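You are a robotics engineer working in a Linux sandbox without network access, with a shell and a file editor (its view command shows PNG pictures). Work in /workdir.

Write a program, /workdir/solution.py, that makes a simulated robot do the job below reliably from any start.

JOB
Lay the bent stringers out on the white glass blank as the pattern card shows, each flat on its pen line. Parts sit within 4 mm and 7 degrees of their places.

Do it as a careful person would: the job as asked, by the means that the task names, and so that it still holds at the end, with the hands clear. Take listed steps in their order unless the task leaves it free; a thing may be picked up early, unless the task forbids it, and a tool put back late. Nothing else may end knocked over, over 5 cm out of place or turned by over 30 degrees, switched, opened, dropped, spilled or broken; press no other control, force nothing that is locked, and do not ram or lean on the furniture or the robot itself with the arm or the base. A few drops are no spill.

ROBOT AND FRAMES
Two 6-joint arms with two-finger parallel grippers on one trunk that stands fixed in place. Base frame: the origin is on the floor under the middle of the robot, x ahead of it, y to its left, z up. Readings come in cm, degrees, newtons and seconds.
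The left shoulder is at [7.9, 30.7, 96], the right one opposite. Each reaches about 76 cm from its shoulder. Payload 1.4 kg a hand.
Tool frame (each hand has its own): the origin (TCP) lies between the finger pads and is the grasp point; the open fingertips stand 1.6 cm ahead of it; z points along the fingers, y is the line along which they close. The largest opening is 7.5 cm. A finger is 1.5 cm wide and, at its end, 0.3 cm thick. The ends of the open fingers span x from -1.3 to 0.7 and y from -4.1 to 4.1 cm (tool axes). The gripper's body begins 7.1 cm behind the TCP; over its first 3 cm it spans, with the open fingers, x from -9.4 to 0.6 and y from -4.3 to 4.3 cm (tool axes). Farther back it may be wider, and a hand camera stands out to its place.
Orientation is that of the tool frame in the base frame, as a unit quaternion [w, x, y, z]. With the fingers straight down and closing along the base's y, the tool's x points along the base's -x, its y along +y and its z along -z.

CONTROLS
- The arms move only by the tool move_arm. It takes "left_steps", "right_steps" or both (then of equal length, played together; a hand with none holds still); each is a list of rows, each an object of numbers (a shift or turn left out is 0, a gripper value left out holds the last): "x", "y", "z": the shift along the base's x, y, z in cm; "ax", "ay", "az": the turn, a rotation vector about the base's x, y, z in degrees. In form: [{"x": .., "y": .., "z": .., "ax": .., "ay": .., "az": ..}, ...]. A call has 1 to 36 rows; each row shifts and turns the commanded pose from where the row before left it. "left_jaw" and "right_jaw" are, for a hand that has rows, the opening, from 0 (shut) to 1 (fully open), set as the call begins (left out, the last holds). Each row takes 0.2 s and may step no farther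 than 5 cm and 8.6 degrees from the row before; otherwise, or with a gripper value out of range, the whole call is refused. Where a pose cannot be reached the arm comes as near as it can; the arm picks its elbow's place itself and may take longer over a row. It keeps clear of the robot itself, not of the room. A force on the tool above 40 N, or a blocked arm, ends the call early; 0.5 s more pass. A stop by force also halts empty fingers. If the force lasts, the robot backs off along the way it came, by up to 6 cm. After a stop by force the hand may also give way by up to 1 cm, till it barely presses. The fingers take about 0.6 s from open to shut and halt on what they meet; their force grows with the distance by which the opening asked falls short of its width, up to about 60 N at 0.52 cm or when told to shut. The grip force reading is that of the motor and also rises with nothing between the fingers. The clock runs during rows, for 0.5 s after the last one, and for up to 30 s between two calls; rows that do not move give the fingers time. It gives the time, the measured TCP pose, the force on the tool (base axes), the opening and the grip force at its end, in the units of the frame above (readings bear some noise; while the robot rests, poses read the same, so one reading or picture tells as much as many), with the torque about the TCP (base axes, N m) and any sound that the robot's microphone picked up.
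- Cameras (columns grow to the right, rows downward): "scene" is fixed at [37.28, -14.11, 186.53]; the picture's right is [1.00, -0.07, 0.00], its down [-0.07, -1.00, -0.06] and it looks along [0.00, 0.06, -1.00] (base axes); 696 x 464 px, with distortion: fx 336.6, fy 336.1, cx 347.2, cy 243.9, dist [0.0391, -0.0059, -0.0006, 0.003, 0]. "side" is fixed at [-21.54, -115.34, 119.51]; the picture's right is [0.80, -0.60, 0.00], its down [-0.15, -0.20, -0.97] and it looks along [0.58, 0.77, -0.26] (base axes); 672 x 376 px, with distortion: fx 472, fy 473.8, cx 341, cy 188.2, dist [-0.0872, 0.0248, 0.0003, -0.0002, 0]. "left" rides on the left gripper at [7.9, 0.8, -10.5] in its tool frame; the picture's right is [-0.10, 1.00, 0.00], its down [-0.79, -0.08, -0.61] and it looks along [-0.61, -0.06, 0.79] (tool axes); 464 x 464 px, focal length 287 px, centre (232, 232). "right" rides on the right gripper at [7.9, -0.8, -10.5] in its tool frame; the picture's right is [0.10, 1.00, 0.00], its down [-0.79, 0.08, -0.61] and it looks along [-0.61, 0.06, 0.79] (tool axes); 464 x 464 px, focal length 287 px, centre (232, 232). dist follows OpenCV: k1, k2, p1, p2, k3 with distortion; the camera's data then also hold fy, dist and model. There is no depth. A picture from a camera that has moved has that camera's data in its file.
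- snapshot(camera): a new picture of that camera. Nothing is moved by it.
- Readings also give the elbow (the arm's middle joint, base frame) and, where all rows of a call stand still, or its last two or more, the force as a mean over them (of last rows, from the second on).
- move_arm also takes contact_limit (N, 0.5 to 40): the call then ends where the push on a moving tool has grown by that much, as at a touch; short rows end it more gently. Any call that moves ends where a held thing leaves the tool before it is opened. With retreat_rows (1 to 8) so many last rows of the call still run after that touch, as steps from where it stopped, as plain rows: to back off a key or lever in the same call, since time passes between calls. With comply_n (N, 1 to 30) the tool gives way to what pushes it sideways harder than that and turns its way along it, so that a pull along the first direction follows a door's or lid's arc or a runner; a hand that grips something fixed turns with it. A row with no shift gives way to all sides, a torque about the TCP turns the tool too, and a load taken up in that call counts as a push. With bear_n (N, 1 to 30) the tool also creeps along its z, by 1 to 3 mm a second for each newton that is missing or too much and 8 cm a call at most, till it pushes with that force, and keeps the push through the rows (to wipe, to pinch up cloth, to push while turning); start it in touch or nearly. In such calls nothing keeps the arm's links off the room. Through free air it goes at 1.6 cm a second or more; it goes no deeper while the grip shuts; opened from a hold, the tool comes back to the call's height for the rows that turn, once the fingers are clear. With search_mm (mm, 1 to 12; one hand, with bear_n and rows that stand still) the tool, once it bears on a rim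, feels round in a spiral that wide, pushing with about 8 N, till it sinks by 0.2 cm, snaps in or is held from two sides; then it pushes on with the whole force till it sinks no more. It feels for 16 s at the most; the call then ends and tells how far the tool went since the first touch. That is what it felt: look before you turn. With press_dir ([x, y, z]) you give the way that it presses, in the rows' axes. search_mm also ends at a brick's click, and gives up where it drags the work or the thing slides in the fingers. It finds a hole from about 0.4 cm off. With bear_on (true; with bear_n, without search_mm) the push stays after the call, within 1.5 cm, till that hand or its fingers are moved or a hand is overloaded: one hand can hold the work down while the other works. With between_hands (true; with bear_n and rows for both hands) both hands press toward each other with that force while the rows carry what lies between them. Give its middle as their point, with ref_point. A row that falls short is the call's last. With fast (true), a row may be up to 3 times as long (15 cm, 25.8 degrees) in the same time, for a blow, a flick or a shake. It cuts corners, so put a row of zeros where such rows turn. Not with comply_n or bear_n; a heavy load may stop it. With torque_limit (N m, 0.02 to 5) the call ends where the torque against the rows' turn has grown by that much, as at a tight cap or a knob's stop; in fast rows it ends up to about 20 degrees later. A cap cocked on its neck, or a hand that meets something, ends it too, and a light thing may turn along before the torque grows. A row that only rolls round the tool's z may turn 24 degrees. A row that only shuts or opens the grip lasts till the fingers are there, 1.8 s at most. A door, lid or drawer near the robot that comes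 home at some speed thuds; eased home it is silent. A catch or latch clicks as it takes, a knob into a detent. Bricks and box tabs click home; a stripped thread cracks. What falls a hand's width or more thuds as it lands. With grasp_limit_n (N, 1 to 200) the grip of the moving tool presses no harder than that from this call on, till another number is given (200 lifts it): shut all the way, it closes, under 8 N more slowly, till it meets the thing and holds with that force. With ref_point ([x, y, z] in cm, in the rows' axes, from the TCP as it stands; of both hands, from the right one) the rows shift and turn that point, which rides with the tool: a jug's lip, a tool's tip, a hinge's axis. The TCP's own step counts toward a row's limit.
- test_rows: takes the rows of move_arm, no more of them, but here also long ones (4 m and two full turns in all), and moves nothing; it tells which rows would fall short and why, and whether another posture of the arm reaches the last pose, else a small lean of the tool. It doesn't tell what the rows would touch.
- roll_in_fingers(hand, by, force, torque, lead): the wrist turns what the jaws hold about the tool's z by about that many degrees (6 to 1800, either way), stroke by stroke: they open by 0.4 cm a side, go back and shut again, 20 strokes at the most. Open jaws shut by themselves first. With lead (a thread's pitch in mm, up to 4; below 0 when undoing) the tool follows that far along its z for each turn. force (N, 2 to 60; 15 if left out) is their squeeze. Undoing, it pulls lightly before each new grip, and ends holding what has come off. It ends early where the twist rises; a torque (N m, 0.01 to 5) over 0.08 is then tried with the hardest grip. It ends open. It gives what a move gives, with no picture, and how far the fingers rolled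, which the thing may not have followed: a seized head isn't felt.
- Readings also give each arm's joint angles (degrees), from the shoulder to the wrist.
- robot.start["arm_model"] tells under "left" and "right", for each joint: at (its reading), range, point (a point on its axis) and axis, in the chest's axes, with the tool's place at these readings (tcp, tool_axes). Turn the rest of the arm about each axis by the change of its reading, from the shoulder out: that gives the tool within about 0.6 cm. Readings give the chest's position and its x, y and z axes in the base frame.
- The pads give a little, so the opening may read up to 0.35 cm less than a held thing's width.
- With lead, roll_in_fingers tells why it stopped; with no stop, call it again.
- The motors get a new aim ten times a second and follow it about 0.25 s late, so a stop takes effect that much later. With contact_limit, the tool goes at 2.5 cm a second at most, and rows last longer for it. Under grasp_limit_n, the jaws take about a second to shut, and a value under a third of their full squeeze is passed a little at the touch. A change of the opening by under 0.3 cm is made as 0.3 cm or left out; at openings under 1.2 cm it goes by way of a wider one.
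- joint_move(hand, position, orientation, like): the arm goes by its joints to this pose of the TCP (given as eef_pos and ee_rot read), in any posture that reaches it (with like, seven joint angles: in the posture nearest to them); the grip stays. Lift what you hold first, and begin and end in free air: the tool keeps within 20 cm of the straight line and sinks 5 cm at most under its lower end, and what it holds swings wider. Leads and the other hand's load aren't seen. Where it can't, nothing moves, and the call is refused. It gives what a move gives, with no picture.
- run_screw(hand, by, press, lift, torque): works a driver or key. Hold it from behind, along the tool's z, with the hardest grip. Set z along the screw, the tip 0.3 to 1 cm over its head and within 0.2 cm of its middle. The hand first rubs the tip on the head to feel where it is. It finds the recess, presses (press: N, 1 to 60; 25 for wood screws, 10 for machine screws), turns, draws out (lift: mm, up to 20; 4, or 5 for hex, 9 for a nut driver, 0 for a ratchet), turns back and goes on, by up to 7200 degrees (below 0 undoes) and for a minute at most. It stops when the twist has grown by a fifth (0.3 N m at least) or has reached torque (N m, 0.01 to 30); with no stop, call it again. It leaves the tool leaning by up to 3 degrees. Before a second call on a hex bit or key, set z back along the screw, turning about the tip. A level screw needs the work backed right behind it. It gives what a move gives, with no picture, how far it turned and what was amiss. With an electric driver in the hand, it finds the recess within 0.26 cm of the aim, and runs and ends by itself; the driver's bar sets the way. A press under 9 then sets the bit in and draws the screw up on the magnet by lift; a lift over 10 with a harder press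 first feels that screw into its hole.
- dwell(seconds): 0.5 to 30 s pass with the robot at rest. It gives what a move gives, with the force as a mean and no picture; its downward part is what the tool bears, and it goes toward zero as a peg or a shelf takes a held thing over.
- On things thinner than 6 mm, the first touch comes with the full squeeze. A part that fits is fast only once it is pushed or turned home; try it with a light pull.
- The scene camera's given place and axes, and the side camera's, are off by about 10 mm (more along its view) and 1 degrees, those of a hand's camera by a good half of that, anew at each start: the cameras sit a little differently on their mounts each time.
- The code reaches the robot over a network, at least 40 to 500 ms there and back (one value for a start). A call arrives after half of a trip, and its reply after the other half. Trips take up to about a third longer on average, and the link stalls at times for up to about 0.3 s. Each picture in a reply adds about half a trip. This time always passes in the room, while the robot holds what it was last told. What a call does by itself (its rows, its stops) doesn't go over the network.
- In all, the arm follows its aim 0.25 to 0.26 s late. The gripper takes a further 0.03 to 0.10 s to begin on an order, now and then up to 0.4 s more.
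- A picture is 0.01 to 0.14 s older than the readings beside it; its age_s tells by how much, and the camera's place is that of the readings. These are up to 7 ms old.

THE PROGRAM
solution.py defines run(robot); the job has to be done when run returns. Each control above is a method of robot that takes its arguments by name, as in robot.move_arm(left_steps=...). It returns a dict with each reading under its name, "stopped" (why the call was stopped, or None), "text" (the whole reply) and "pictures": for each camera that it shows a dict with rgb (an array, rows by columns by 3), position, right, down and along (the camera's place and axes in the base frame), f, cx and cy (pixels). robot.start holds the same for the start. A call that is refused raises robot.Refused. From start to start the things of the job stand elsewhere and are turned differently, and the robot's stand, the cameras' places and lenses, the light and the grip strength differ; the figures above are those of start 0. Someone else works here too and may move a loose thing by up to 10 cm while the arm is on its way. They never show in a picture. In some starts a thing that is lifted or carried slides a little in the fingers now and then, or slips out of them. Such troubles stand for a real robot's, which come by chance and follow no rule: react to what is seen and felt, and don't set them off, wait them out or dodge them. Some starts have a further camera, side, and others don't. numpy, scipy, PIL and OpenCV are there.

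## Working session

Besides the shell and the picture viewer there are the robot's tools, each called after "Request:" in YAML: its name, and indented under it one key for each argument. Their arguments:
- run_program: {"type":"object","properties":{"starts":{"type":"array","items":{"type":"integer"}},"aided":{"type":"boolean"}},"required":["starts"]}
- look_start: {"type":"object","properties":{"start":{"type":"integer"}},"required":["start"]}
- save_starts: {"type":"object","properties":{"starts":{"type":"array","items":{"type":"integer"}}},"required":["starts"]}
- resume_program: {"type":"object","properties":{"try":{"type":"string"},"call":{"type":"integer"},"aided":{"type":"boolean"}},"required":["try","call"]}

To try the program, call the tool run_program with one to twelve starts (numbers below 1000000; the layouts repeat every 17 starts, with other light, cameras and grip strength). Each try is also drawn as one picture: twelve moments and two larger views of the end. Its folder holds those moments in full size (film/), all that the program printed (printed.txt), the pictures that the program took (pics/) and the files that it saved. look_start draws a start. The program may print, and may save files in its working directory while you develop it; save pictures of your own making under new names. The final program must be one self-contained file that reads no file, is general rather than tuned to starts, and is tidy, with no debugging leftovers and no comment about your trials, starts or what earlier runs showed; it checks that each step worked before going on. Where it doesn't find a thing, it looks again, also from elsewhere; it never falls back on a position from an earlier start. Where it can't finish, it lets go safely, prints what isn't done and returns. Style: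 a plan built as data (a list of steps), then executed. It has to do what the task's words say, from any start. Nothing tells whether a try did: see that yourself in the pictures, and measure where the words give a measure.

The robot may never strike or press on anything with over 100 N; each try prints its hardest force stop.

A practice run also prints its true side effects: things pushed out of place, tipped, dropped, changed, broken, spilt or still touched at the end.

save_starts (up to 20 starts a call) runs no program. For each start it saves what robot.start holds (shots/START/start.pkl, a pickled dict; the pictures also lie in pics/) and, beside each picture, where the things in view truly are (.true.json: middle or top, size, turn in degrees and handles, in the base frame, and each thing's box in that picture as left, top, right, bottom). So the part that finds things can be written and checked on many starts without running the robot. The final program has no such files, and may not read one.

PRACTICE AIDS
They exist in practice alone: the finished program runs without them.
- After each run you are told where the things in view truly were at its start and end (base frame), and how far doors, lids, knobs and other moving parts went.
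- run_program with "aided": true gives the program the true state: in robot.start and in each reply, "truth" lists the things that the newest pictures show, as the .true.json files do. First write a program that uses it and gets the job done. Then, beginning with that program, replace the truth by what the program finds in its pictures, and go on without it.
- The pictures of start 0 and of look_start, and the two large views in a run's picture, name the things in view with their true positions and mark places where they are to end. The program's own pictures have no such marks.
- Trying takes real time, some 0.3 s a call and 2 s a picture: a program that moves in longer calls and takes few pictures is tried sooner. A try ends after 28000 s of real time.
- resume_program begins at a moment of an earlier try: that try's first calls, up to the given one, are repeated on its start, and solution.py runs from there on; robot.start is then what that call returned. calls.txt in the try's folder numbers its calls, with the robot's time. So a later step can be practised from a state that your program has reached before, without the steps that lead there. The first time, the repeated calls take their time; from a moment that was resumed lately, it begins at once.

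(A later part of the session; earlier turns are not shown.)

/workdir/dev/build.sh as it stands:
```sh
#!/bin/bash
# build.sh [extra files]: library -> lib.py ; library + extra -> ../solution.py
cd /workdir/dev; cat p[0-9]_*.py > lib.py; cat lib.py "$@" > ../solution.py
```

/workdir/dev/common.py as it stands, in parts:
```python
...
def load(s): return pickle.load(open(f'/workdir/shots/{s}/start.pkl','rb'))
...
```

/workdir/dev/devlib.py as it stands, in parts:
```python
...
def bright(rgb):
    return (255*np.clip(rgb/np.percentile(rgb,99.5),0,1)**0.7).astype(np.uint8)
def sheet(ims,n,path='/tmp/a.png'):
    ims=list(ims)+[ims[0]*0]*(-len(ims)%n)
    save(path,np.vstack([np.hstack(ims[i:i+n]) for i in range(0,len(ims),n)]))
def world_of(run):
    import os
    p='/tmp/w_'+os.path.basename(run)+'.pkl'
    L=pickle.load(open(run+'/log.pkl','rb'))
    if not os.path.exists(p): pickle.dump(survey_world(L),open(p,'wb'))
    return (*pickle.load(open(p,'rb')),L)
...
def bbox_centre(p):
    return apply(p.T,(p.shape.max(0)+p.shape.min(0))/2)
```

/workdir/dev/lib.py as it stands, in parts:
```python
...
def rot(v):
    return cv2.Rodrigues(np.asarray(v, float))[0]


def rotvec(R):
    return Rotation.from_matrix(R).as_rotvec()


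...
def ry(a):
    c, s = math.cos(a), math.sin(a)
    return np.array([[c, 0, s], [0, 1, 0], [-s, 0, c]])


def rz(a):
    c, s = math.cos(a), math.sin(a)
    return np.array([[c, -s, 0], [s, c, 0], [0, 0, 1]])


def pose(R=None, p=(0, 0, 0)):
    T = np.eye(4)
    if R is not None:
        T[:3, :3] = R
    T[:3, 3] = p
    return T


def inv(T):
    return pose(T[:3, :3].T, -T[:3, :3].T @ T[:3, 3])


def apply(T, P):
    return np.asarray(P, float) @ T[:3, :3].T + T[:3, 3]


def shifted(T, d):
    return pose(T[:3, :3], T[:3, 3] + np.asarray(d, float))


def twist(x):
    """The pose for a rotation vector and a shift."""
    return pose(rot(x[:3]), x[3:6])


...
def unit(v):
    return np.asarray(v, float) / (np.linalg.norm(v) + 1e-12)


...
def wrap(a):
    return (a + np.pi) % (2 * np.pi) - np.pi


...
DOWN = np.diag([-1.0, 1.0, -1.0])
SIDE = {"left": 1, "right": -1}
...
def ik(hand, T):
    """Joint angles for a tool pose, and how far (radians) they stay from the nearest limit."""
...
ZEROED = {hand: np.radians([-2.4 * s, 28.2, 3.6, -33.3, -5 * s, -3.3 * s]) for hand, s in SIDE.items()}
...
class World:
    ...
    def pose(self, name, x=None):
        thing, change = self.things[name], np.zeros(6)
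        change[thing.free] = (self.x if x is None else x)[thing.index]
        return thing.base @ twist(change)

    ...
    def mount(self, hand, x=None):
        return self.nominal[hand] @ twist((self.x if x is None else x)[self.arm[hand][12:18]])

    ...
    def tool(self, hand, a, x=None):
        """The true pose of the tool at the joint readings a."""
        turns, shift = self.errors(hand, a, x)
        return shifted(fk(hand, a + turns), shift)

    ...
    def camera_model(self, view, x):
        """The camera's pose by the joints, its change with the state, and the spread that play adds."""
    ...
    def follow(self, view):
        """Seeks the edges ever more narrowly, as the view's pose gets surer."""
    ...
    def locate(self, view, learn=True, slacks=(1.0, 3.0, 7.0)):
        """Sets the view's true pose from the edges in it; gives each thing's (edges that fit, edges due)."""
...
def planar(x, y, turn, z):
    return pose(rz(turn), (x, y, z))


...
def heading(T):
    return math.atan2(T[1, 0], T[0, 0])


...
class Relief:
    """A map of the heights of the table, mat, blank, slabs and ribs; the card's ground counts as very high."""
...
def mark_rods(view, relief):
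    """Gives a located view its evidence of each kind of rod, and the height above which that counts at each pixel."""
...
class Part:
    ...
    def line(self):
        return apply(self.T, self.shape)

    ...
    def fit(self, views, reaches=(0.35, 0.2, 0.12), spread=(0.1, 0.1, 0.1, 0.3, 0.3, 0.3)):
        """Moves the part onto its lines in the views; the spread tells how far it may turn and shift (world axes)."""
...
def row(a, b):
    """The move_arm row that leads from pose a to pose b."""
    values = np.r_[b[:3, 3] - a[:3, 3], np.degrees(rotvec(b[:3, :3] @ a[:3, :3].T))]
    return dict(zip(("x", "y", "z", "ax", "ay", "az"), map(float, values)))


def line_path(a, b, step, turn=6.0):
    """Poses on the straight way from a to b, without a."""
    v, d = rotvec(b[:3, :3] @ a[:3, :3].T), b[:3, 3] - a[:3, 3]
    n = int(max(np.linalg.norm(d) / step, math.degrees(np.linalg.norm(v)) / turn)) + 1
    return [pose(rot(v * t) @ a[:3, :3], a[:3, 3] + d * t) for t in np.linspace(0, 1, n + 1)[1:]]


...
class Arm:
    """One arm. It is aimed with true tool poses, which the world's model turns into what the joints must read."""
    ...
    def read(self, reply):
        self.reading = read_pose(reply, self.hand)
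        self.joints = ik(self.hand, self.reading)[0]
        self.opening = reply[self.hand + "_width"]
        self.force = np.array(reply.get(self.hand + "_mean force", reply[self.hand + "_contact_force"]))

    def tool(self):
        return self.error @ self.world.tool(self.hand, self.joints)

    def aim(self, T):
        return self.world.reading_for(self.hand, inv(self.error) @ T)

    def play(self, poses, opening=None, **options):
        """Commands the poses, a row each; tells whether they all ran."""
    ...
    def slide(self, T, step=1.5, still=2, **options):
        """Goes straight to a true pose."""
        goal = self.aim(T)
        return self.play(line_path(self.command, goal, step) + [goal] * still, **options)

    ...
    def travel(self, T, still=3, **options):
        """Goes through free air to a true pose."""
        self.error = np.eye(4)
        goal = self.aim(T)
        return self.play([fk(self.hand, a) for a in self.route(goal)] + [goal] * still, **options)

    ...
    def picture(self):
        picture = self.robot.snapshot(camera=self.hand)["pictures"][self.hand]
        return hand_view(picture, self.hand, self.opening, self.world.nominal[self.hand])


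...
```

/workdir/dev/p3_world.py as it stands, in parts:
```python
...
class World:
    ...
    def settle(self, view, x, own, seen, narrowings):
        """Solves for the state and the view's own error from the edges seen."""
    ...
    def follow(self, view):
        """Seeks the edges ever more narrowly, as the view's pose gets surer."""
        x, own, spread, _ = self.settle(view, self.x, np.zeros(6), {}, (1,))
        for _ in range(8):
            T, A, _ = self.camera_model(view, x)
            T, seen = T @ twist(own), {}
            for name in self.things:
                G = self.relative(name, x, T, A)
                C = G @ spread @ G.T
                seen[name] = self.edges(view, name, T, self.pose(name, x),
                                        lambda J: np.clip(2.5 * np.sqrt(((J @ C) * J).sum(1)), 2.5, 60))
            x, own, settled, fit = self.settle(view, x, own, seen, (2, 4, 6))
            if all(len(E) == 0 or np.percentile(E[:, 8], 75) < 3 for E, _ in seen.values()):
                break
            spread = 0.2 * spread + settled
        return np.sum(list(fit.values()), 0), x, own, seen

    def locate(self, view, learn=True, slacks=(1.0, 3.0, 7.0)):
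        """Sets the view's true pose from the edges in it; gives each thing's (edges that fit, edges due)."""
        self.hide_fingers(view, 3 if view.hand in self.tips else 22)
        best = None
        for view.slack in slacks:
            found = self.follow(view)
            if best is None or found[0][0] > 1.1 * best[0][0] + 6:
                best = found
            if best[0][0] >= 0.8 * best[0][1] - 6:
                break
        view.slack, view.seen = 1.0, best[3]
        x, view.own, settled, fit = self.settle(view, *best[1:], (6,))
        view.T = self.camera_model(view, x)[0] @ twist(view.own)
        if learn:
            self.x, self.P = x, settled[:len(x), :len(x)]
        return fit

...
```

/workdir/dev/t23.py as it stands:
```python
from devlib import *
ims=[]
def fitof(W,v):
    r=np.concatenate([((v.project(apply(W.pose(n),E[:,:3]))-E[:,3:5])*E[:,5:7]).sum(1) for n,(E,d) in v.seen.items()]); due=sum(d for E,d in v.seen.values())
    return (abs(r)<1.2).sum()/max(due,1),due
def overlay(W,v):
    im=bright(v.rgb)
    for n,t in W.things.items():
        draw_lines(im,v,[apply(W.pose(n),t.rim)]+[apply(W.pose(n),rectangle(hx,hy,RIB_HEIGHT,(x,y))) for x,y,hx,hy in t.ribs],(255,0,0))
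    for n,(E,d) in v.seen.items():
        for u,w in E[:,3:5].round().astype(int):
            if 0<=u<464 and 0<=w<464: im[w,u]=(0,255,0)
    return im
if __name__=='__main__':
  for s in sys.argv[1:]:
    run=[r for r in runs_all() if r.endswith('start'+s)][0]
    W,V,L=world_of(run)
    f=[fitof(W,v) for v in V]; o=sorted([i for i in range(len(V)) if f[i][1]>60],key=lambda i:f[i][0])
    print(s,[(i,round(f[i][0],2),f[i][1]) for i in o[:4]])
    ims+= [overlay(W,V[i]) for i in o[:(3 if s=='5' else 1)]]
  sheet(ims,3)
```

View /tmp/a.png

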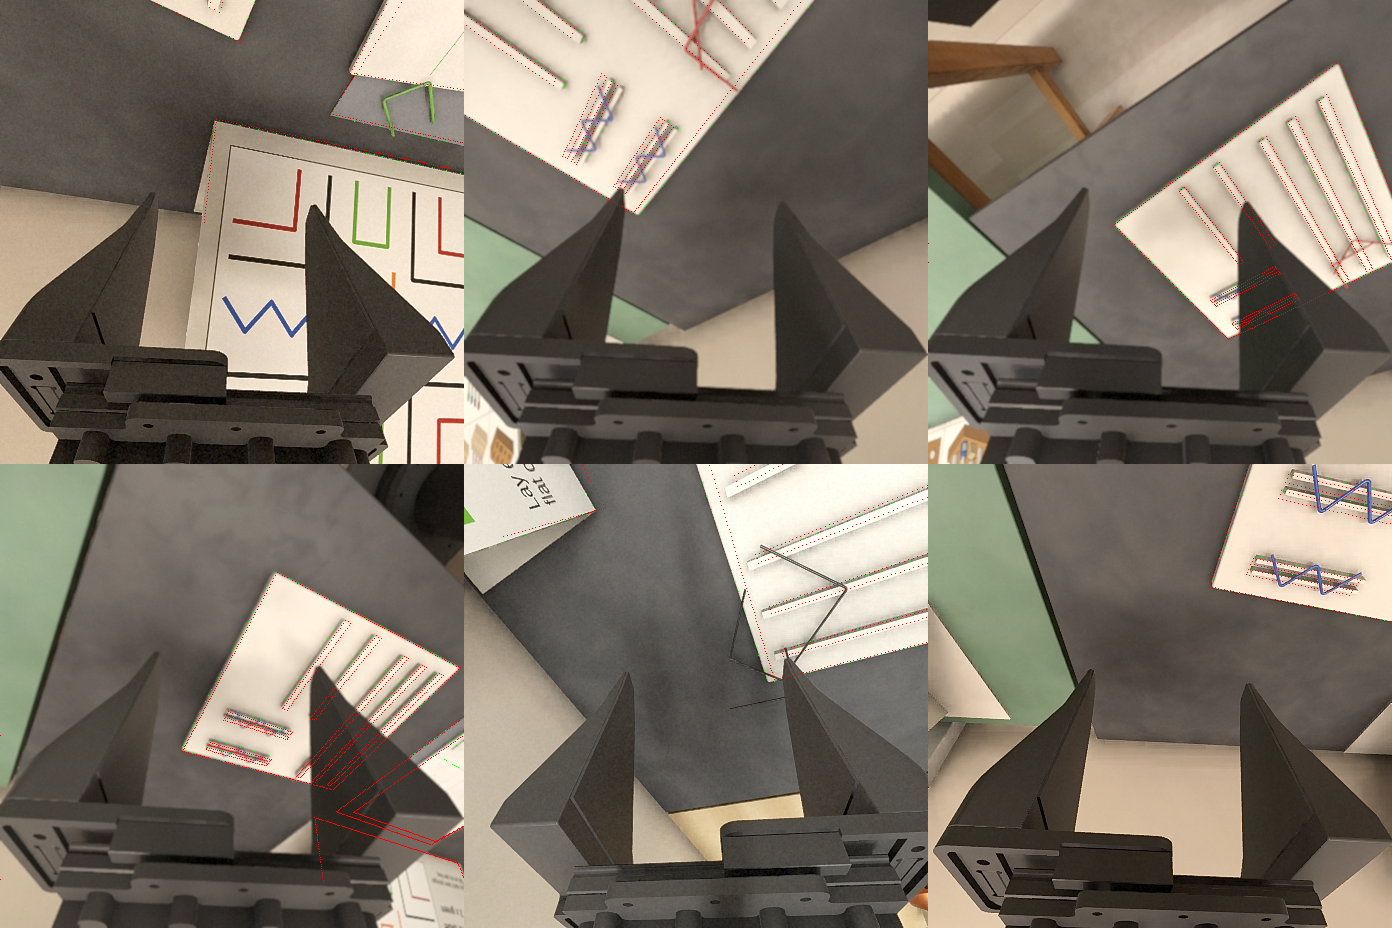

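```bash
cd /workdir/dev && export OMP_NUM_THREADS=1 OPENBLAS_NUM_THREADS=1 && cat > t30.py <<'E'
from t23 import *
ims=[]
for run,i in (('009_start5',24),('009_start6',9),('009_start1',25)):
    W,V,L=world_of('../runs/'+run); v=V[i]; print(run,np.degrees(v.joints),L['views'][i]['pic']['age_s'], np.degrees(v.own[:3]),v.own[3:])
    for v.slack in (1,3,7,15):
        f,x,own,seen=W.follow(v); print('  ',v.slack,f,np.degrees(own[:3]),own[3:],{n:(len(E),d) for n,(E,d) in seen.items()})
    v.seen=seen; v.T=W.camera_model(v,x)[0]@twist(own); ims.append(overlay(W,v))
sheet(ims,3)
E
python t30.py
```

```text
009_start5 [ -3.23  50.65 -35.47 -22.42  -6.96 -45.94] 0.111 [-0.03 -0.04 -0.05] [-0.02  0.    0.  ]
   1 [ 30 109] [-0.04 -0.01 -0.02] [-0.01  0.01 -0.  ] {'blank': (0, 0), 'left': (0, 0), 'right': (33, 109), 'mat': (0, 0), 'card': (0, 0)}
   3 [ 81 113] [ 0.46 -0.56 -0.42] [-0.17 -0.13 -0.01] {'blank': (0, 0), 'left': (0, 0), 'right': (84, 113), 'mat': (0, 0), 'card': (0, 0)}
   7 [ 82 113] [ 0.45 -0.6  -0.43] [-0.17 -0.13 -0.03] {'blank': (0, 0), 'left': (0, 0), 'right': (85, 113), 'mat': (0, 0), 'card': (0, 0)}
   15 [ 81 113] [ 0.41 -0.59 -0.43] [-0.17 -0.15 -0.04] {'blank': (0, 0), 'left': (0, 0), 'right': (84, 113), 'mat': (0, 0), 'card': (0, 0)}
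009_start6 [  5.33  61.99 -55.18 -17.61  -5.34  59.87] 0.066 [ 0.49 -0.05 -0.12] [-0.07 -0.13 -0.08]
   1 [ 1 85] [ 0.05 -0.01  0.  ] [-0.   -0.01 -0.01] {'blank': (0, 0), 'left': (3, 71), 'right': (0, 0), 'mat': (0, 0), 'card': (10, 14)}
   3 [64 87] [1.13 0.63 0.32] [ 0.1  -0.28 -0.21] {'blank': (0, 0), 'left': (69, 72), 'right': (0, 0), 'mat': (0, 0), 'card': (15, 15)}
   7 [73 88] [1.09 0.6  0.51] [ 0.1  -0.29 -0.39] {'blank': (0, 0), 'left': (69, 73), 'right': (0, 0), 'mat': (0, 0), 'card': (15, 15)}
   15 [75 88] [0.95 0.66 0.58] [ 0.07 -0.35 -0.42] {'blank': (0, 0), 'left': (70, 73), 'right': (0, 0), 'mat': (0, 0), 'card': (15, 15)}
009_start1 [ 11.54  58.4  -46.3  -31.61  -1.76  -6.78] 0.045 [-0.09  0.08  0.08] [0.04 0.03 0.  ]
   1 [22 91] [-0.07  0.07  0.07] [0.04 0.03 0.  ] {'blank': (19, 20), 'left': (0, 0), 'right': (9, 10), 'mat': (18, 19), 'card': (27, 42)}
   3 [71 90] [-0.12  0.39 -0.17] [0.05 0.01 0.03] {'blank': (19, 20), 'left': (0, 0), 'right': (9, 9), 'mat': (19, 19), 'card': (37, 42)}
   7 [81 90] [-0.21  0.54 -0.34] [ 0.12 -0.07  0.13] {'blank': (19, 20), 'left': (0, 0), 'right': (9, 9), 'mat': (19, 19), 'card': (37, 42)}
   15 [81 90] [-0.21  0.6  -0.35] [ 0.12 -0.08  0.15] {'blank': (19, 20), 'left': (0, 0), 'right': (9, 9), 'mat': (19, 19), 'card': (38, 42)}
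```

View /tmp/a.png

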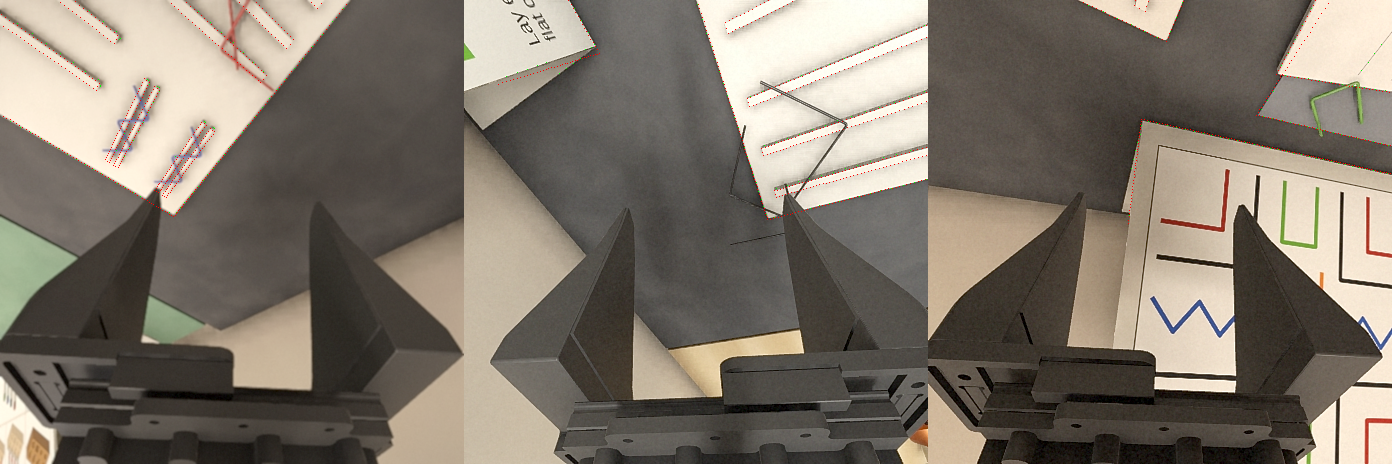

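```bash
cd /workdir/dev && export OMP_NUM_THREADS=1 OPENBLAS_NUM_THREADS=1 && python - <<'E'
s=open('p3_world.py').read()
s=s.replace("        return np.sum(list(fit.values()), 0), x, own, seen\n","        return np.sum(list(fit.values()), 0), view.slack, x, own, seen\n")
s=s.replace("""        view.slack, view.seen = 1.0, best[3]
        x, view.own, settled, fit = self.settle(view, *best[1:], (6,))""","""        _, view.slack, x, own, view.seen = best
        x, view.own, settled, fit = self.settle(view, x, own, view.seen, (6,))""")
open('p3_world.py','w').write(s)
E
./build.sh; rm /tmp/w_*.pkl; python t18.py | awk '{print $1,$(NF-1),$NF}' | tr '\n' ';'; echo; python t17.py
```

```text
009_start0 0.69 0.89;009_start1 0.34 0.92;009_start2 0.80 0.94;009_start3 0.60 0.84;009_start4 0.74 0.88;009_start5 0.45 0.81;009_start6 0.72 0.92;009_start7 0.63 0.90;008_start8 0.56 0.90;010_start9 0.76 0.89;010_start10 0.67 0.87;010_start11 0.79 0.92;010_start12 0.77 0.92;008_start13 0.72 0.93;010_start14 0.63 0.90;010_start15 0.73 0.93;010_start16 0.75 0.91;
009_start0 t=5 off=[-0.1  -0.05  0.05] things=['mat', 'card'] tips=2 n=10/14
   MISS red [50.1, -46.2, 75.1] tilt 4
   MISS red [52.3, -46.4, 75.6] tilt 14
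   MISS blue [49.4, -50.0, 75.8] tilt 0
   MISS blue [53.9, -51.4, 75.8] tilt 0
   dz -0.04..0.09 min merit 5.4
   stubs red[ 50. -45.  76.]3.1 blue[ 49. -51.  76.]1.2 black[30. 28. 75.]1.0 black[ 29. -63.  76.]1.0 blue[ 53. -52.  76.]0.8 blue[ 54. -49.  76.]0.8 (7)
009_start1 t=7 off=[-0.02 -0.07  0.05] things=['mat', 'card'] tips=2 n=12/12
   dz -0.02..0.18 min merit 6.4
   stubs black[ 30. -25.  75.]3.0 black[30.  0. 74.]2.7 black[ 30. -19.  74.]2.5 black[30. 33. 76.]2.0 black[30. -7. 74.]1.5 black[30. 39. 74.]1.5 (14)
009_start2 t=6 off=[-0.07 -0.02  0.12] things=['mat', 'card'] tips=2 n=12/12
   dz -0.00..0.13 min merit 6.8
   stubs black[30. -1. 74.]6.5 black[30. -9. 74.]6.5 black[ 30. -17.  74.]6.3 black[30. 15. 74.]5.0 black[ 30. -23.  74.]3.2 black[30. 36. 74.]3.1 (12)
009_start3 t=6 off=[-0.09 -0.    0.06] things=['mat', 'card'] tips=2 n=14/14
   dz -0.04..0.14 min merit 6.5
   stubs black[25.  8. 74.]6.0 black[24. 38. 76.]4.8 black[25. 21. 74.]0.2 (3)
009_start4 t=6 off=[-0.15 -0.06  0.11] things=['mat', 'card'] tips=2 n=13/14
   MISS red [30.5, -3.4, 74.9] tilt 0
   dz -0.04..0.16 min merit 6.8
   stubs red[30. -1. 75.]3.1 black[ 20. -52.  75.]2.9 black[20. 32. 75.]2.3 black[20. 45. 75.]2.0 black[20. 29. 75.]1.2 black[20. 47. 76.]0.8 (6)
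009_start5 t=5 off=[-0.06 -0.05  0.06] things=['mat', 'card'] tips=2 n=9/14
   MISS orange [40.9, 18.5, 75.8] tilt 0
   MISS red [49.2, -26.2, 75.8] tilt 0
   MISS green [49.7, -8.2, 74.9] tilt 0
   MISS green [35.8, -11.5, 74.9] tilt 0
   MISS blue [46.4, -38.3, 75.8] tilt 0
   MISS blue [51.2, -37.7, 75.8] tilt 0
   dz -0.02..0.20 min merit 5.7
   EXTRA red [42.07 19.11 75.83] 3.0
   stubs black[ 25. -45.  74.]3.0 black[49. -7. 75.]3.0 black[ 50. -10.  75.]2.0 black[52. -7. 75.]1.0 red[ 48. -28.  76.]0.9 blue[ 47. -41.  76.]0.9 (9)
009_start6 t=6 off=[-0.07  0.03  0.07] things=['mat', 'card'] tips=2 n=14/14
   dz -0.07..0.16 min merit 5.7
   stubs black[ 30. -40.  74.]3.1 black[30. 11. 74.]1.2 black[66. 19. 77.]1.2 black[30. 47. 77.]1.0 black[30.  7. 74.]0.8 black[ 30. -50.  74.]0.8 (7)
009_start7 t=6 off=[-0.13 -0.03  0.06] things=['mat', 'card'] tips=2 n=14/14
   MISS orange [44.6, 17.4, 75.8] tilt 0
   dz -0.17..0.17 min merit 5.9
   EXTRA red [45.66 18.09 75.85] 3.0
   stubs black[ 25. -19.  74.]6.1 black[ 25. -31.  74.]3.8 black[24. 31. 76.]3.2 black[ 24. -45.  76.]3.2 black[ 25. -24.  74.]2.5 black[ 61. -31.  76.]2.5 (14)
008_start8 t=5 off=[-0.1   0.02  0.04] things=['mat', 'card'] tips=2 n=10/11
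   MISS black [37.9, 6.1, 75.0] tilt 16
   dz -0.02..0.14 min merit 6.4
   stubs black[40.  3. 74.]2.5 black[ 16. -27.  77.]1.0 black[42.  7. 76.]0.8 (3)
010_start9 t=5 off=[-0.06 -0.05  0.17] things=['mat', 'card'] tips=2 n=11/13
   MISS blue [49.1, -48.4, 75.8] tilt 0
   MISS blue [53.9, -48.3, 75.8] tilt 0
   dz -0.04..0.17 min merit 4.5
   stubs black[ 25. -36.  75.]4.5 black[25. 16. 74.]4.3 black[25. 27. 74.]2.7 black[ 25. -50.  77.]2.0 black[25. 29. 76.]2.0 blue[ 49. -51.  76.]1.4 (14)
010_start10 t=5 off=[-0.13 -0.03  0.01] things=['mat', 'card'] tips=2 n=11/13
   MISS orange [46.8, 10.5, 75.8] tilt 0
   MISS blue [46.6, -44.7, 75.8] tilt 0
   dz -0.04..0.17 min merit 6.0
   stubs black[ 30. -26.  74.]6.2 red[45. 11. 76.]5.2 black[ 30. -31.  74.]1.7 blue[ 46. -47.  76.]1.0 red[47. 14. 76.]0.8 black[45.  0. 75.]0.5 (7)
010_start11 t=6 off=[-0.07 -0.01  0.09] things=['mat', 'card'] tips=2 n=13/14
   MISS red [32.9, -38.9, 74.1] tilt 0
   dz -0.07..0.10 min merit 4.9
   stubs red[ 33. -37.  74.]3.5 black[ 74. -30.  77.]2.0 black[66. 14. 77.]1.0 black[68. 14. 77.]0.6 (4)
010_start12 t=6 off=[-0.08 -0.02  0.04] things=['mat', 'card'] tips=2 n=14/14
   dz -0.07..0.09 min merit 6.8
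   stubs black[ 20. -17.  74.]6.5 black[ 20. -25.  74.]6.5 black[20. 42. 76.]2.5 black[20.  3. 75.]1.9 black[ 58. -34.  77.]1.8 black[20. 28. 74.]1.5 (11)
008_start13 t=6 off=[-0.03  0.02  0.07] things=['mat', 'card'] tips=2 n=14/14
   dz -0.02..0.12 min merit 6.5
   stubs black[25. -2. 74.]6.4 black[ 25. -23.  75.]3.1 black[ 25. -19.  74.]1.4 black[25. 21. 75.]1.3 black[25. 23. 77.]1.0 black[63. 17. 78.]0.8 (8)
010_start14 t=5 off=[-0.14 -0.06  0.05] things=['mat', 'card'] tips=2 n=12/14
   MISS black [41.8, 5.6, 74.5] tilt 7
   MISS blue [53.4, -44.9, 75.8] tilt 0
   dz -0.01..0.20 min merit 4.6
   stubs black[45.  5. 75.]5.5 black[ 30. -29.  74.]5.4 black[ 72. -57.  77.]3.8 black[ 30. -34.  76.]2.5 blue[ 54. -47.  76.]1.2 black[30. 32. 74.]1.2 (7)
010_start15 t=6 off=[-0.08  0.04  0.09] things=['mat', 'card'] tips=2 n=13/14
   MISS black [19.4, 13.7, 74.7] tilt 10
   dz -0.07..0.13 min merit 6.8
   stubs black[19. 18. 75.]1.9 (1)
010_start16 t=6 off=[-0.   -0.08  0.1 ] things=['mat', 'card'] tips=2 n=14/14
   dz -0.04..0.22 min merit 6.6
   stubs black[20. -7. 74.]1.8 black[20. 10. 74.]1.2 black[ 20. -16.  74.]0.5 (3)
```

```bash
cd /workdir/dev && tail -3 ../runs/008_start13/calls.txt && python - <<'E'
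from devlib import *
W,V,L=world_of('../runs/008_start13'); parts,stubs=pickle.load(open('/tmp/p_008_start13.pkl','rb'))
for i,p in enumerate(parts): print(i,p.kind,p.line().round(1).tolist())
print(W.pose('blank'))
E
cat > ../solution.py <<'E'
import sys; sys.path.insert(0,'/workdir/dev')
from devlib import *
def run(robot):
    W,V,L=world_of('/workdir/runs/008_start13'); print('ok',W.pose('blank')[:3,3])
E
```

```text
63 145.2 s move_arm
64 145.6 s snapshot
65 151.5 s move_arm
0 black [[38.5, 20.5, 75.8], [43.6, 25.1, 75.8], [39.0, 30.1, 75.9]]
1 black [[52.8, 24.5, 75.8], [48.9, 30.0, 75.8], [54.4, 34.0, 75.8]]
2 black [[32.5, 30.6, 74.9], [39.0, 28.7, 75.8], [37.0, 22.2, 76.1]]
3 green [[38.2, -43.6, 75.2], [33.7, -44.6, 75.2], [34.3, -47.4, 75.2], [38.8, -46.4, 75.2]]
4 green [[38.3, -28.0, 75.9], [42.7, -29.2, 75.8], [42.0, -31.9, 75.8], [37.5, -30.7, 75.9]]
5 black [[39.1, 41.1, 74.1], [44.7, 37.3, 75.0], [40.9, 32.1, 76.9]]
6 red [[48.9, -23.7, 75.8], [46.5, -27.5, 75.9], [50.3, -29.8, 75.8]]
7 red [[29.3, -41.1, 74.2], [33.7, -41.2, 74.2], [33.6, -45.6, 74.3]]
8 red [[39.6, -12.7, 75.0], [36.3, -9.8, 75.0], [39.2, -6.4, 75.0]]
9 blue [[52.5, -41.3, 75.8], [54.1, -39.2, 75.8], [51.8, -38.1, 75.8], [53.4, -36.1, 75.8], [51.1, -35.0, 75.9]]
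10 blue [[47.9, -42.3, 75.9], [49.4, -40.3, 75.7], [47.1, -39.2, 75.9], [48.7, -37.2, 75.8], [46.4, -36.1, 75.9]]
11 red [[55.6, -39.3, 76.3], [53.0, -42.8, 75.6], [49.5, -40.1, 75.1]]
12 orange [[44.0, 15.9, 75.8], [45.0, 22.0, 75.8], [47.4, 21.6, 75.9]]
13 orange [[36.1, 17.2, 75.9], [37.1, 23.3, 75.9], [39.4, 22.9, 75.9]]
[[-0.    1.    0.01 43.47]
 [-1.   -0.   -0.   -2.48]
 [-0.   -0.01  1.   74.87]
 [ 0.    0.    0.    1.  ]]
```

Request:
resume_program:
  try: "008_start13"
  call: 65
  aided: true

```text
start 13: the program ran to its end; ended at 152 s after 0 calls; force stops 0; side effects: none; picture: runs/011_start13/film.png
truly, at the start (base frame, cm): white glass blank middle [43.5, -2.5, 74.5], turned -90.0 degrees; long corner stringer middle [34.8, 26.4, 75.4], turned 163.0 degrees; long corner stringer middle [40.0, 36.5, 75.4], turned 146.0 degrees; long corner stringer middle [38.8, 25.3, 75.8], turned 132.0 degrees; long corner stringer middle [53.6, 29.2, 75.8], turned -54.0 degrees; hook stringer middle [37.8, 20.0, 75.8], turned -99.0 degrees; hook stringer middle [45.7, 18.7, 75.8], turned -99.0 degrees; short corner stringer middle [39.4, -9.6, 74.9], turned -41.0 degrees; short corner stringer middle [31.5, -43.4, 74.1], turned 179.0 degrees; short corner stringer middle [52.5, -39.8, 75.7], turned 53.0 degrees; short corner stringer middle [49.6, -26.8, 75.8], turned -32.0 degrees; square loop stringer middle [36.3, -45.6, 75.1], turned 13.0 degrees; square loop stringer middle [40.1, -30.0, 75.8], turned 165.0 degrees; zigzag stringer middle [48.1, -39.1, 75.8], turned -77.0 degrees; zigzag stringer middle [52.8, -38.0, 75.8], turned -77.0 degrees; ribbed cooling slab middle [44.6, 25.9, 74.8], turned -99.0 degrees
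truly, at the end (base frame, cm): white glass blank middle [43.5, -2.5, 74.5], turned -90.0 degrees; long corner stringer middle [34.8, 26.4, 75.4], turned 163.0 degrees; long corner stringer middle [40.0, 36.5, 75.4], turned 146.0 degrees; long corner stringer middle [38.8, 25.3, 75.8], turned 132.0 degrees; long corner stringer middle [53.6, 29.2, 75.8], turned -54.0 degrees; hook stringer middle [37.8, 20.0, 75.8], turned -99.0 degrees; hook stringer middle [45.7, 18.7, 75.8], turned -99.0 degrees; short corner stringer middle [39.4, -9.6, 74.9], turned -41.0 degrees; short corner stringer middle [31.5, -43.4, 74.1], turned 179.0 degrees; short corner stringer middle [52.5, -39.8, 75.7], turned 53.0 degrees; short corner stringer middle [49.6, -26.8, 75.8], turned -32.0 degrees; square loop stringer middle [36.3, -45.6, 75.1], turned 13.0 degrees; square loop stringer middle [40.1, -30.0, 75.8], turned 165.0 degrees; zigzag stringer middle [48.1, -39.1, 75.8], turned -77.0 degrees; zigzag stringer middle [52.8, -38.0, 75.8], turned -77.0 degrees; matchbox middle [38.0, 65.0, 74.9], turned -20.0 degrees
ok [43.47 -2.48 74.87]
```

```bash
cd /workdir/dev && cat > ../solution.py <<'E'
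import sys; sys.path.insert(0,'/workdir/dev')
from devlib import *
def run(robot):
    W,V,L=world_of('/workdir/runs/008_start13'); parts,_=pickle.load(open('/tmp/p_008_start13.pkl','rb'))
    R=Relief(W); m=Arm(robot,W,'right'); p=parts[8]; ims=[]; log=[]
    def tr():
        r=robot.snapshot(camera='scene'); T=r['truth']; T=T if isinstance(T,list) else T['things']
        x=min([t for t in T if 'short' in t['name']],key=lambda t:math.dist(t['centre'][:2],(39,-9))); return x['centre'],x['yaw'],x['tilt']
    def shot(tag,fit=True):
        v=m.picture(); f=W.locate(v); mark_rods(v,R); m.error=v.T@inv(W.mount('right'))@inv(W.tool('right',v.joints))
        im=bright(v.rgb); ims.append(im); log.append(v)
        print(tag,'tool',m.tool()[:3,3],'w',m.opening,'F',m.force,'own',v.own[3:],'fit',f['blank'],tr()); return v
    for leg,limit,deep in ((0,None,.3),(1,10,.3),(0,10,0.0)):
        l=p.line(); a,b=(l[1],l[0]) if leg==0 else (l[1],l[2]); c=a+unit(b-a)*1.6; best=None
        for s in (1,-1):
            d=s*unit(b-a); T=pose(rz(math.atan2(d[1],d[0]))@DOWN,(c[0],c[1],74.8+1.55)); mg=ik('right',T)[1]
            if best is None or mg>best[0]: best=mg,T
        T=best[1]; print('margin',best[0])
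        m.travel(shifted(T,(0,0,3)),opening=3); v=shot('pre'); p.fit([v],spread=(.001,.001,.1,.3,.3,.001)); print(' est',bbox_centre(p))
        m.slide(shifted(T,(0,0,1)),opening=1.5,still=1); m.slide(shifted(T,(0,0,-deep)),step=.5,still=3); print(' down',m.tool()[:3,3],m.force)
        m.play([m.command]*5,opening=0,**({'grasp_limit_n':limit} if limit else {})); shot('shut')
        m.slide(shifted(T,(0,0,3)),step=1,still=3); shot('up')
        m.slide(shifted(T,(0,0,-deep)),step=.7,still=3); m.play([m.command]*3,opening=1.5); print(' open',m.opening,m.force)
        m.slide(shifted(T,(0,0,3)),step=1,still=3); v=shot('after'); p.fit([v],spread=(.001,.001,.1,.3,.3,.001))
    sheet([cv2.resize(i[90:320,115:345],None,fx=1.5,fy=1.5,interpolation=cv2.INTER_CUBIC) for i in ims],4,'sheet.png'); pickle.dump(log,open('v.pkl','wb'))
E
```

```text
(no output)
```

Request:
resume_program:
  try: "008_start13"
  call: 65
  aided: true

```text
start 13: the program ran to its end; ended at 228 s after 48 calls; force stops 0; side effects: none; picture: runs/012_start13/film.png
truly, at the start (base frame, cm): white glass blank middle [43.5, -2.5, 74.5], turned -90.0 degrees; long corner stringer middle [34.8, 26.4, 75.4], turned 163.0 degrees; long corner stringer middle [40.0, 36.5, 75.4], turned 146.0 degrees; long corner stringer middle [38.8, 25.3, 75.8], turned 132.0 degrees; long corner stringer middle [53.6, 29.2, 75.8], turned -54.0 degrees; hook stringer middle [37.8, 20.0, 75.8], turned -99.0 degrees; hook stringer middle [45.7, 18.7, 75.8], turned -99.0 degrees; short corner stringer middle [39.4, -9.6, 74.9], turned -41.0 degrees; short corner stringer middle [31.5, -43.4, 74.1], turned 179.0 degrees; short corner stringer middle [52.5, -39.8, 75.7], turned 53.0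 degrees; short corner stringer middle [49.6, -26.8, 75.8], turned -32.0 degrees; square loop stringer middle [36.3, -45.6, 75.1], turned 13.0 degrees; square loop stringer middle [40.1, -30.0, 75.8], turned 165.0 degrees; zigzag stringer middle [48.1, -39.1, 75.8], turned -77.0 degrees; zigzag stringer middle [52.8, -38.0, 75.8], turned -77.0 degrees; ribbed cooling slab middle [44.6, 25.9, 74.8], turned -99.0 degrees
truly, at the end (base frame, cm): white glass blank middle [43.5, -2.5, 74.5], turned -90.0 degrees; long corner stringer middle [34.8, 26.4, 75.4], turned 163.0 degrees; long corner stringer middle [40.0, 36.5, 75.4], turned 146.0 degrees; long corner stringer middle [38.8, 25.3, 75.8], turned 132.0 degrees; long corner stringer middle [53.6, 29.2, 75.8], turned -54.0 degrees; hook stringer middle [37.8, 20.0, 75.8], turned -99.0 degrees; hook stringer middle [45.7, 18.7, 75.8], turned -99.0 degrees; short corner stringer middle [38.8, -9.3, 74.9], turned -41.0 degrees; short corner stringer middle [31.5, -43.4, 74.1], turned 179.0 degrees; short corner stringer middle [52.5, -39.8, 75.7], turned 53.0 degrees; short corner stringer middle [49.6, -26.8, 75.8], turned -32.0 degrees; square loop stringer middle [36.3, -45.6, 75.1], turned 13.0 degrees; square loop stringer middle [40.1, -30.0, 75.8], turned 165.0 degrees; zigzag stringer middle [48.1, -39.1, 75.8], turned -77.0 degrees; zigzag stringer middle [52.8, -38.0, 75.8], turned -77.0 degrees; ribbed cooling slab middle [43.5, -35.0, 74.8], turned -77.0 degrees
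margin 0.8883068799782744
pre tool [ 37.18 -11.08  79.55] w 3.03 F [-3.67 -1.61  1.04] own [-0.02  0.05  0.04] fit (192, 202) ([39.4, -9.6, 74.9], -41.0, 0)
 est [39.38 -9.54 74.99]
 down [ 37.15 -10.95  76.43] [ 1.25 -1.1   7.79]
shut tool [ 37.34 -10.84  76.47] w 0.21 F [ 1.95 -1.24  7.91] own [0.01 0.1  0.05] fit (163, 167) ([39.3, -9.7, 74.9], -41.0, 0)
up tool [ 37.18 -10.8   79.01] w 0.21 F [ 0.48 -0.35 -2.58] own [-0.    0.02  0.1 ] fit (204, 212) ([39.2, -9.6, 77.4], -41.0, 1)
 open 1.5 [-0.28 -0.6   1.  ]
after tool [ 37.26 -10.8   79.23] w 1.5 F [ 1.62  0.74 -2.21] own [ 0.01 -0.03  0.06] fit (197, 207) ([39.0, -9.7, 74.9], -41.0, 0)
margin 0.7959094903909834
pre tool [36.88 -8.62 79.43] w 3.0 F [-3.51 -2.67  0.7 ] own [-0.06 -0.02  0.  ] fit (186, 201) ([39.0, -9.7, 74.9], -41.0, 0)
 est [38.98 -9.64 74.99]
 down [36.6  -8.71 76.45] [ 0.63 -0.14  5.18]
shut tool [36.44 -8.63 76.44] w 0.21 F [-1.33 -0.55  5.38] own [-0.01 -0.01 -0.02] fit (188, 194) ([38.7, -9.4, 74.9], -42.0, 0)
up tool [36.62 -8.51 79.06] w 0.21 F [ 0.77  0.83 -2.11] own [-0.   -0.05  0.06] fit (216, 229) ([38.8, -9.3, 77.5], -42.0, 0)
 open 1.5 [1.36 0.51 4.26]
after tool [36.7  -8.78 79.2 ] w 1.5 F [ 0.9   0.6  -2.27] own [-0.05 -0.06  0.03] fit (199, 210) ([38.9, -9.3, 74.9], -42.0, 0)
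margin 0.8827459585276343
pre tool [ 36.55 -10.66  79.3 ] w 3.0 F [ 2.03  1.2  -1.77] own [-0.03 -0.06 -0.02] fit (194, 202) ([38.9, -9.3, 74.9], -42.0, 0)
 est [38.84 -9.27 74.99]
 down [ 36.74 -10.54  76.62] [-0.33 -0.09  2.14]
shut tool [ 36.8  -10.45  76.69] w 0.0 F [-0.08 -0.08  1.81] own [0.01 0.04 0.02] fit (171, 178) ([38.8, -9.3, 74.9], -41.0, 0)
up tool [ 36.59 -10.55  79.06] w 0.0 F [ 0.5   0.25 -2.43] own [-0.02 -0.04  0.04] fit (209, 216) ([38.8, -9.3, 74.9], -41.0, 0)
 open 1.5 [-0.35  0.15  0.27]
after tool [ 36.62 -10.59  79.18] w 1.5 F [ 0.24  0.14 -2.49] own [-0.01 -0.04  0.03] fit (197, 209) ([38.8, -9.3, 74.9], -41.0, 0)
```

View /workdir/runs/012_start13/sheet.png

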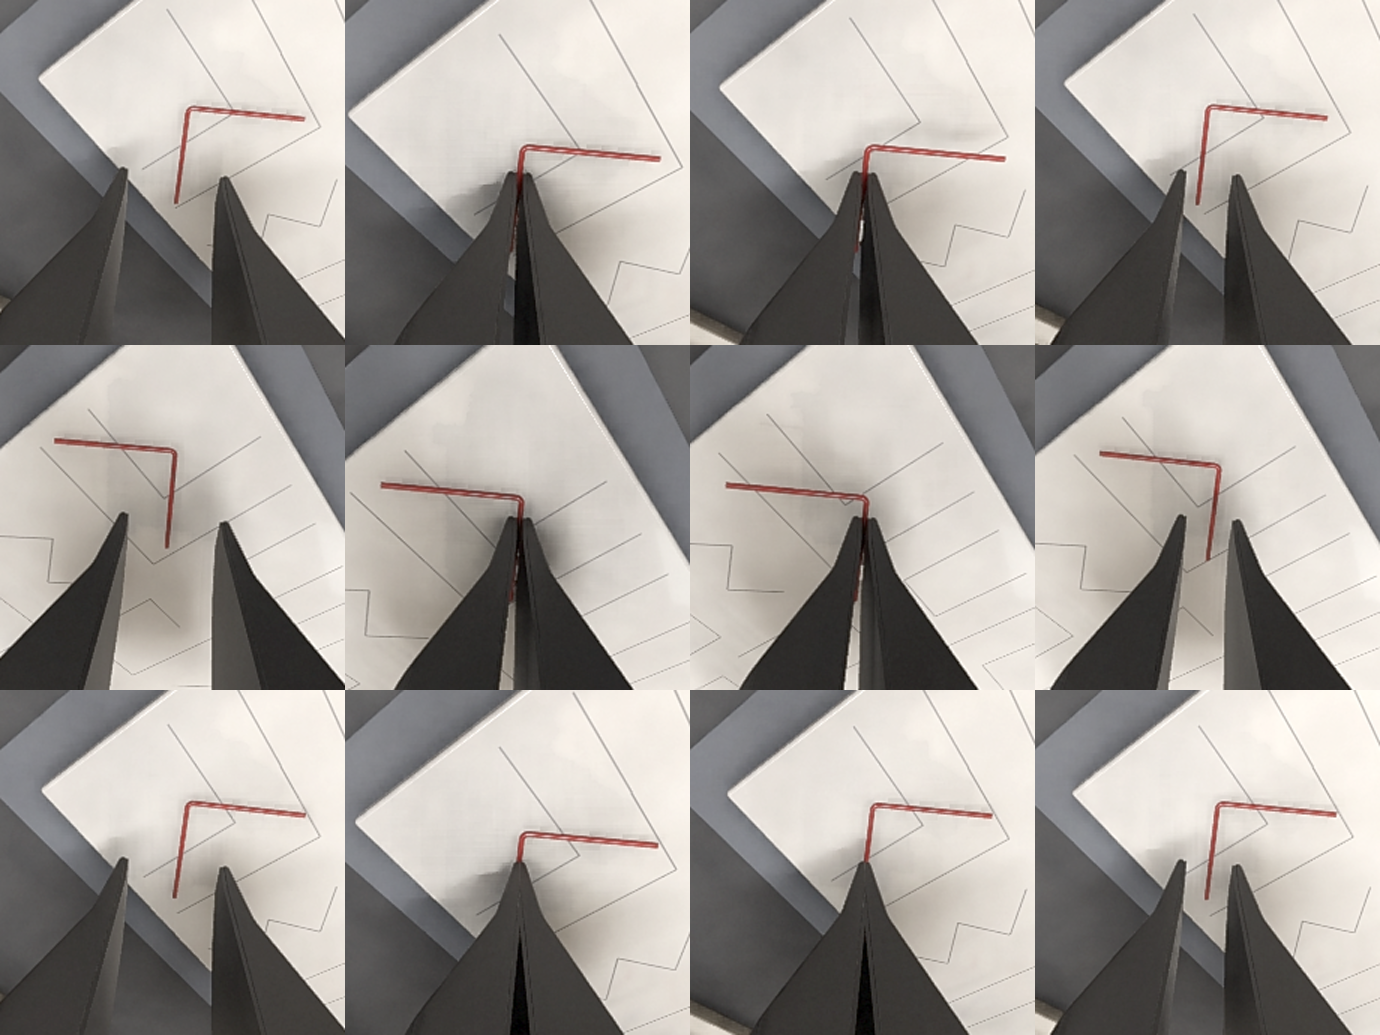

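```bash
cd /workdir/dev && tail -1 ../runs/009_start2/calls.txt
cat > x_lift.py <<'E'
import sys; sys.path.insert(0,'/workdir/dev')
from devlib import *
TH=20; SQ=1.3
def both(robot,arms,paths,**o):
    n=len(paths[0])
    for f in range(0,n,36):
        rows={}
        for m,p in zip(arms,paths):
            q=[m.command]+p[f:f+36]; rows[m.hand+'_steps']=[row(a,b) for a,b in zip(q,q[1:])]; m.command=q[-1]
        r=robot.move_arm(**rows,**o)
        for m in arms: m.read(r)
        if r['stopped']: print('STOP',r['stopped'])
    return r
def run(robot):
    W,V,L=world_of('/workdir/runs/009_start2'); B=W.pose('blank'); B=planar(*B[:2,3],wrap(4*heading(B))/4,74.2)
    arms=[Arm(robot,W,h) for h in SIDE]; ims=[]
    def tr():
        r=robot.snapshot(camera='scene'); T=r['truth']; T=T if isinstance(T,list) else T['things']
        x=[t for t in T if 'blank' in t['name']][0]; return x['centre'],x['yaw'],x['tilt']
    def hold(B,h,out,up):
        s=SIDE[h]; R=B[:3,:3]@rz(-s*np.pi/2)@ry(-math.radians(TH))@DOWN
        low=(R@(0.55,0,1.58))[2]; front=R@(-0.55,0,1.58); p=apply(B,(0,s*(11.2+out),up))
        return pose(R,p-(front[0],front[1],low))
    def go(B,out,up,step,tag):
        goals=[m.aim(hold(B,m.hand,out,up)) for m in arms]; n=max(len(line_path(m.command,g,step)) for m,g in zip(arms,goals))
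        paths=[[pose(rot(rotvec(g[:3,:3]@m.command[:3,:3].T)*t)@m.command[:3,:3],m.command[:3,3]*(1-t)+g[:3,3]*t) for t in np.linspace(0,1,n+1)[1:]]+[g]*2 for m,g in zip(arms,goals)]
        both(robot,arms,paths); print(tag,*[(m.tool()[:3,3]-hold(B,m.hand,0,0)[:3,3],m.force.round(0)) for m in arms],tr())
    for m in arms:
        T=hold(B,m.hand,1,5); print(ik(m.hand,T)[1],np.degrees(ik(m.hand,T)[0])); m.travel(T,opening=7.5)
    go(B,1,-.15,1,'down'); go(B,-SQ,-.15,.4,'squeeze'); ims+=[m.picture().rgb for m in arms]
    go(shifted(B,(0,0,3.5)),-SQ,0,.4,'lift'); ims+=[m.picture().rgb for m in arms]
    go(shifted(B,(0,22,3.5)),-SQ,0,1,'carry'); ims+=[m.picture().rgb for m in arms]; ims.append(cv2.resize(robot.snapshot(camera='scene')['pictures']['scene']['rgb'][100:332,230:462],(464,464)))
    go(shifted(B,(0,0,3.5)),-SQ,0,1,'back'); go(B,-SQ,0,.4,'set'); go(B,1,.2,.4,'free'); go(B,1,6,1.5,'up')
    sheet([cv2.resize(i,(348,348),interpolation=cv2.INTER_AREA) for i in ims],4,'sheet.png')
E
cp x_lift.py ../solution.py
```

```text
65 123.2 s move_arm
```

Request:
resume_program:
  try: "009_start2"
  call: 65
  aided: true

```text
start 2: the program ran to its end; ended at 161 s after 25 calls; force stops 0; side effects: none; picture: runs/013_start2/film.png
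truly, at the start (base frame, cm): white glass blank middle [49.2, 0.0, 74.6], turned -5.0 degrees; long corner stringer middle [56.7, 32.3, 75.8], turned 177.0 degrees; long corner stringer middle [53.4, 39.4, 75.0], turned 134.0 degrees; long corner stringer middle [59.0, 30.5, 75.8], turned -52.0 degrees; hook stringer middle [43.6, 20.6, 75.8], turned -97.0 degrees; hook stringer middle [51.6, 19.7, 75.8], turned -97.0 degrees; short corner stringer middle [35.6, -24.1, 75.1], turned 6.0 degrees; short corner stringer middle [41.4, -32.2, 75.4], turned -92.0 degrees; short corner stringer middle [54.5, -27.3, 75.8], turned -55.0 degrees; square loop stringer middle [53.4, -15.1, 74.3], turned -157.0 degrees; square loop stringer middle [57.4, -14.8, 74.4], turned -176.0 degrees; zigzag stringer middle [48.4, -38.0, 75.8], turned -100.0 degrees; zigzag stringer middle [53.1, -38.8, 75.8], turned -100.0 degrees; ribbed cooling slab middle [45.8, -32.5, 74.8], turned -100.0 degrees; ribbed cooling slab middle [50.2, 26.8, 74.8], turned -97.0 degrees
truly, at the end (base frame, cm): white glass blank middle [49.2, 0.0, 74.6], turned -5.0 degrees; long corner stringer middle [56.7, 32.3, 75.8], turned 177.0 degrees; long corner stringer middle [53.4, 39.4, 75.0], turned 134.0 degrees; long corner stringer middle [59.0, 30.5, 75.8], turned -52.0 degrees; hook stringer middle [43.6, 20.6, 75.8], turned -97.0 degrees; hook stringer middle [51.6, 19.7, 75.8], turned -97.0 degrees; short corner stringer middle [35.6, -24.1, 75.1], turned 6.0 degrees; short corner stringer middle [41.4, -32.2, 75.4], turned -92.0 degrees; short corner stringer middle [54.5, -27.3, 75.8], turned -55.0 degrees; square loop stringer middle [53.4, -15.1, 74.3], turned -157.0 degrees; square loop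 stringer middle [57.4, -14.8, 74.4], turned -176.0 degrees; zigzag stringer middle [48.4, -38.0, 75.8], turned -100.0 degrees; zigzag stringer middle [53.1, -38.8, 75.8], turned -100.0 degrees; ribbed cooling slab middle [50.2, 26.8, 74.8], turned -97.0 degrees; ribbed cooling slab middle [45.8, -32.5, 74.8], turned -100.0 degrees; pattern card middle [71.8, -2.6, 88.3], turned -89.0 degrees
0.5094856419184544 [-18.98  49.99 -18.7  -36.38 -19.37 -74.98]
0.7315276119925079 [ 19.97  43.59  -6.96 -45.31  18.09  63.81]
down (array([-0.07,  1.15,  0.2 ]), array([-1., -0.,  2.])) (array([-0.37, -1.14,  0.1 ]), array([-1.,  0.,  2.])) ([49.2, 0.0, 74.6], -5.0, 1)
squeeze (array([-0.09, -0.31,  0.01]), array([0., 5., 3.])) (array([-0.31,  0.25,  0.02]), array([-6., -7.,  3.])) ([49.2, 0.0, 74.7], -5.0, 1)
lift (array([-0.13, -1.08, -0.36]), array([ 2., -0., -2.])) (array([-0.02,  1.14, -0.29]), array([ 1., -0., -3.])) ([49.2, 0.0, 74.6], -5.0, 1)
carry (array([-0.23, -1.21,  0.12]), array([-5., -1.,  1.])) (array([-2.64, -0.89, -0.16]), array([-4., -4.,  1.])) ([49.2, 0.0, 74.6], -5.0, 1)
back (array([-0.36, -1.41,  0.2 ]), array([-6.,  2.,  1.])) (array([-0.24,  1.13, -0.18]), array([ 6.,  2., -1.])) ([49.2, 0.0, 74.6], -5.0, 1)
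set (array([-0.49, -1.39,  0.62]), array([1., 1., 9.])) (array([-0.26,  1.23,  0.66]), array([ 1., -0.,  9.])) ([49.2, 0.0, 74.7], -5.0, 0)
free (array([-0.01,  0.77,  0.28]), array([ 2., -1.,  1.])) (array([-0.19, -0.68,  0.45]), array([-1.,  0.,  1.])) ([49.2, 0.0, 74.6], -5.0, 1)
up (array([-0.17,  0.89,  5.63]), array([ 0., -0., -2.])) (array([-0.36, -0.84,  5.72]), array([ 0.,  1., -2.])) ([49.2, 0.0, 74.6], -5.0, 1)
```

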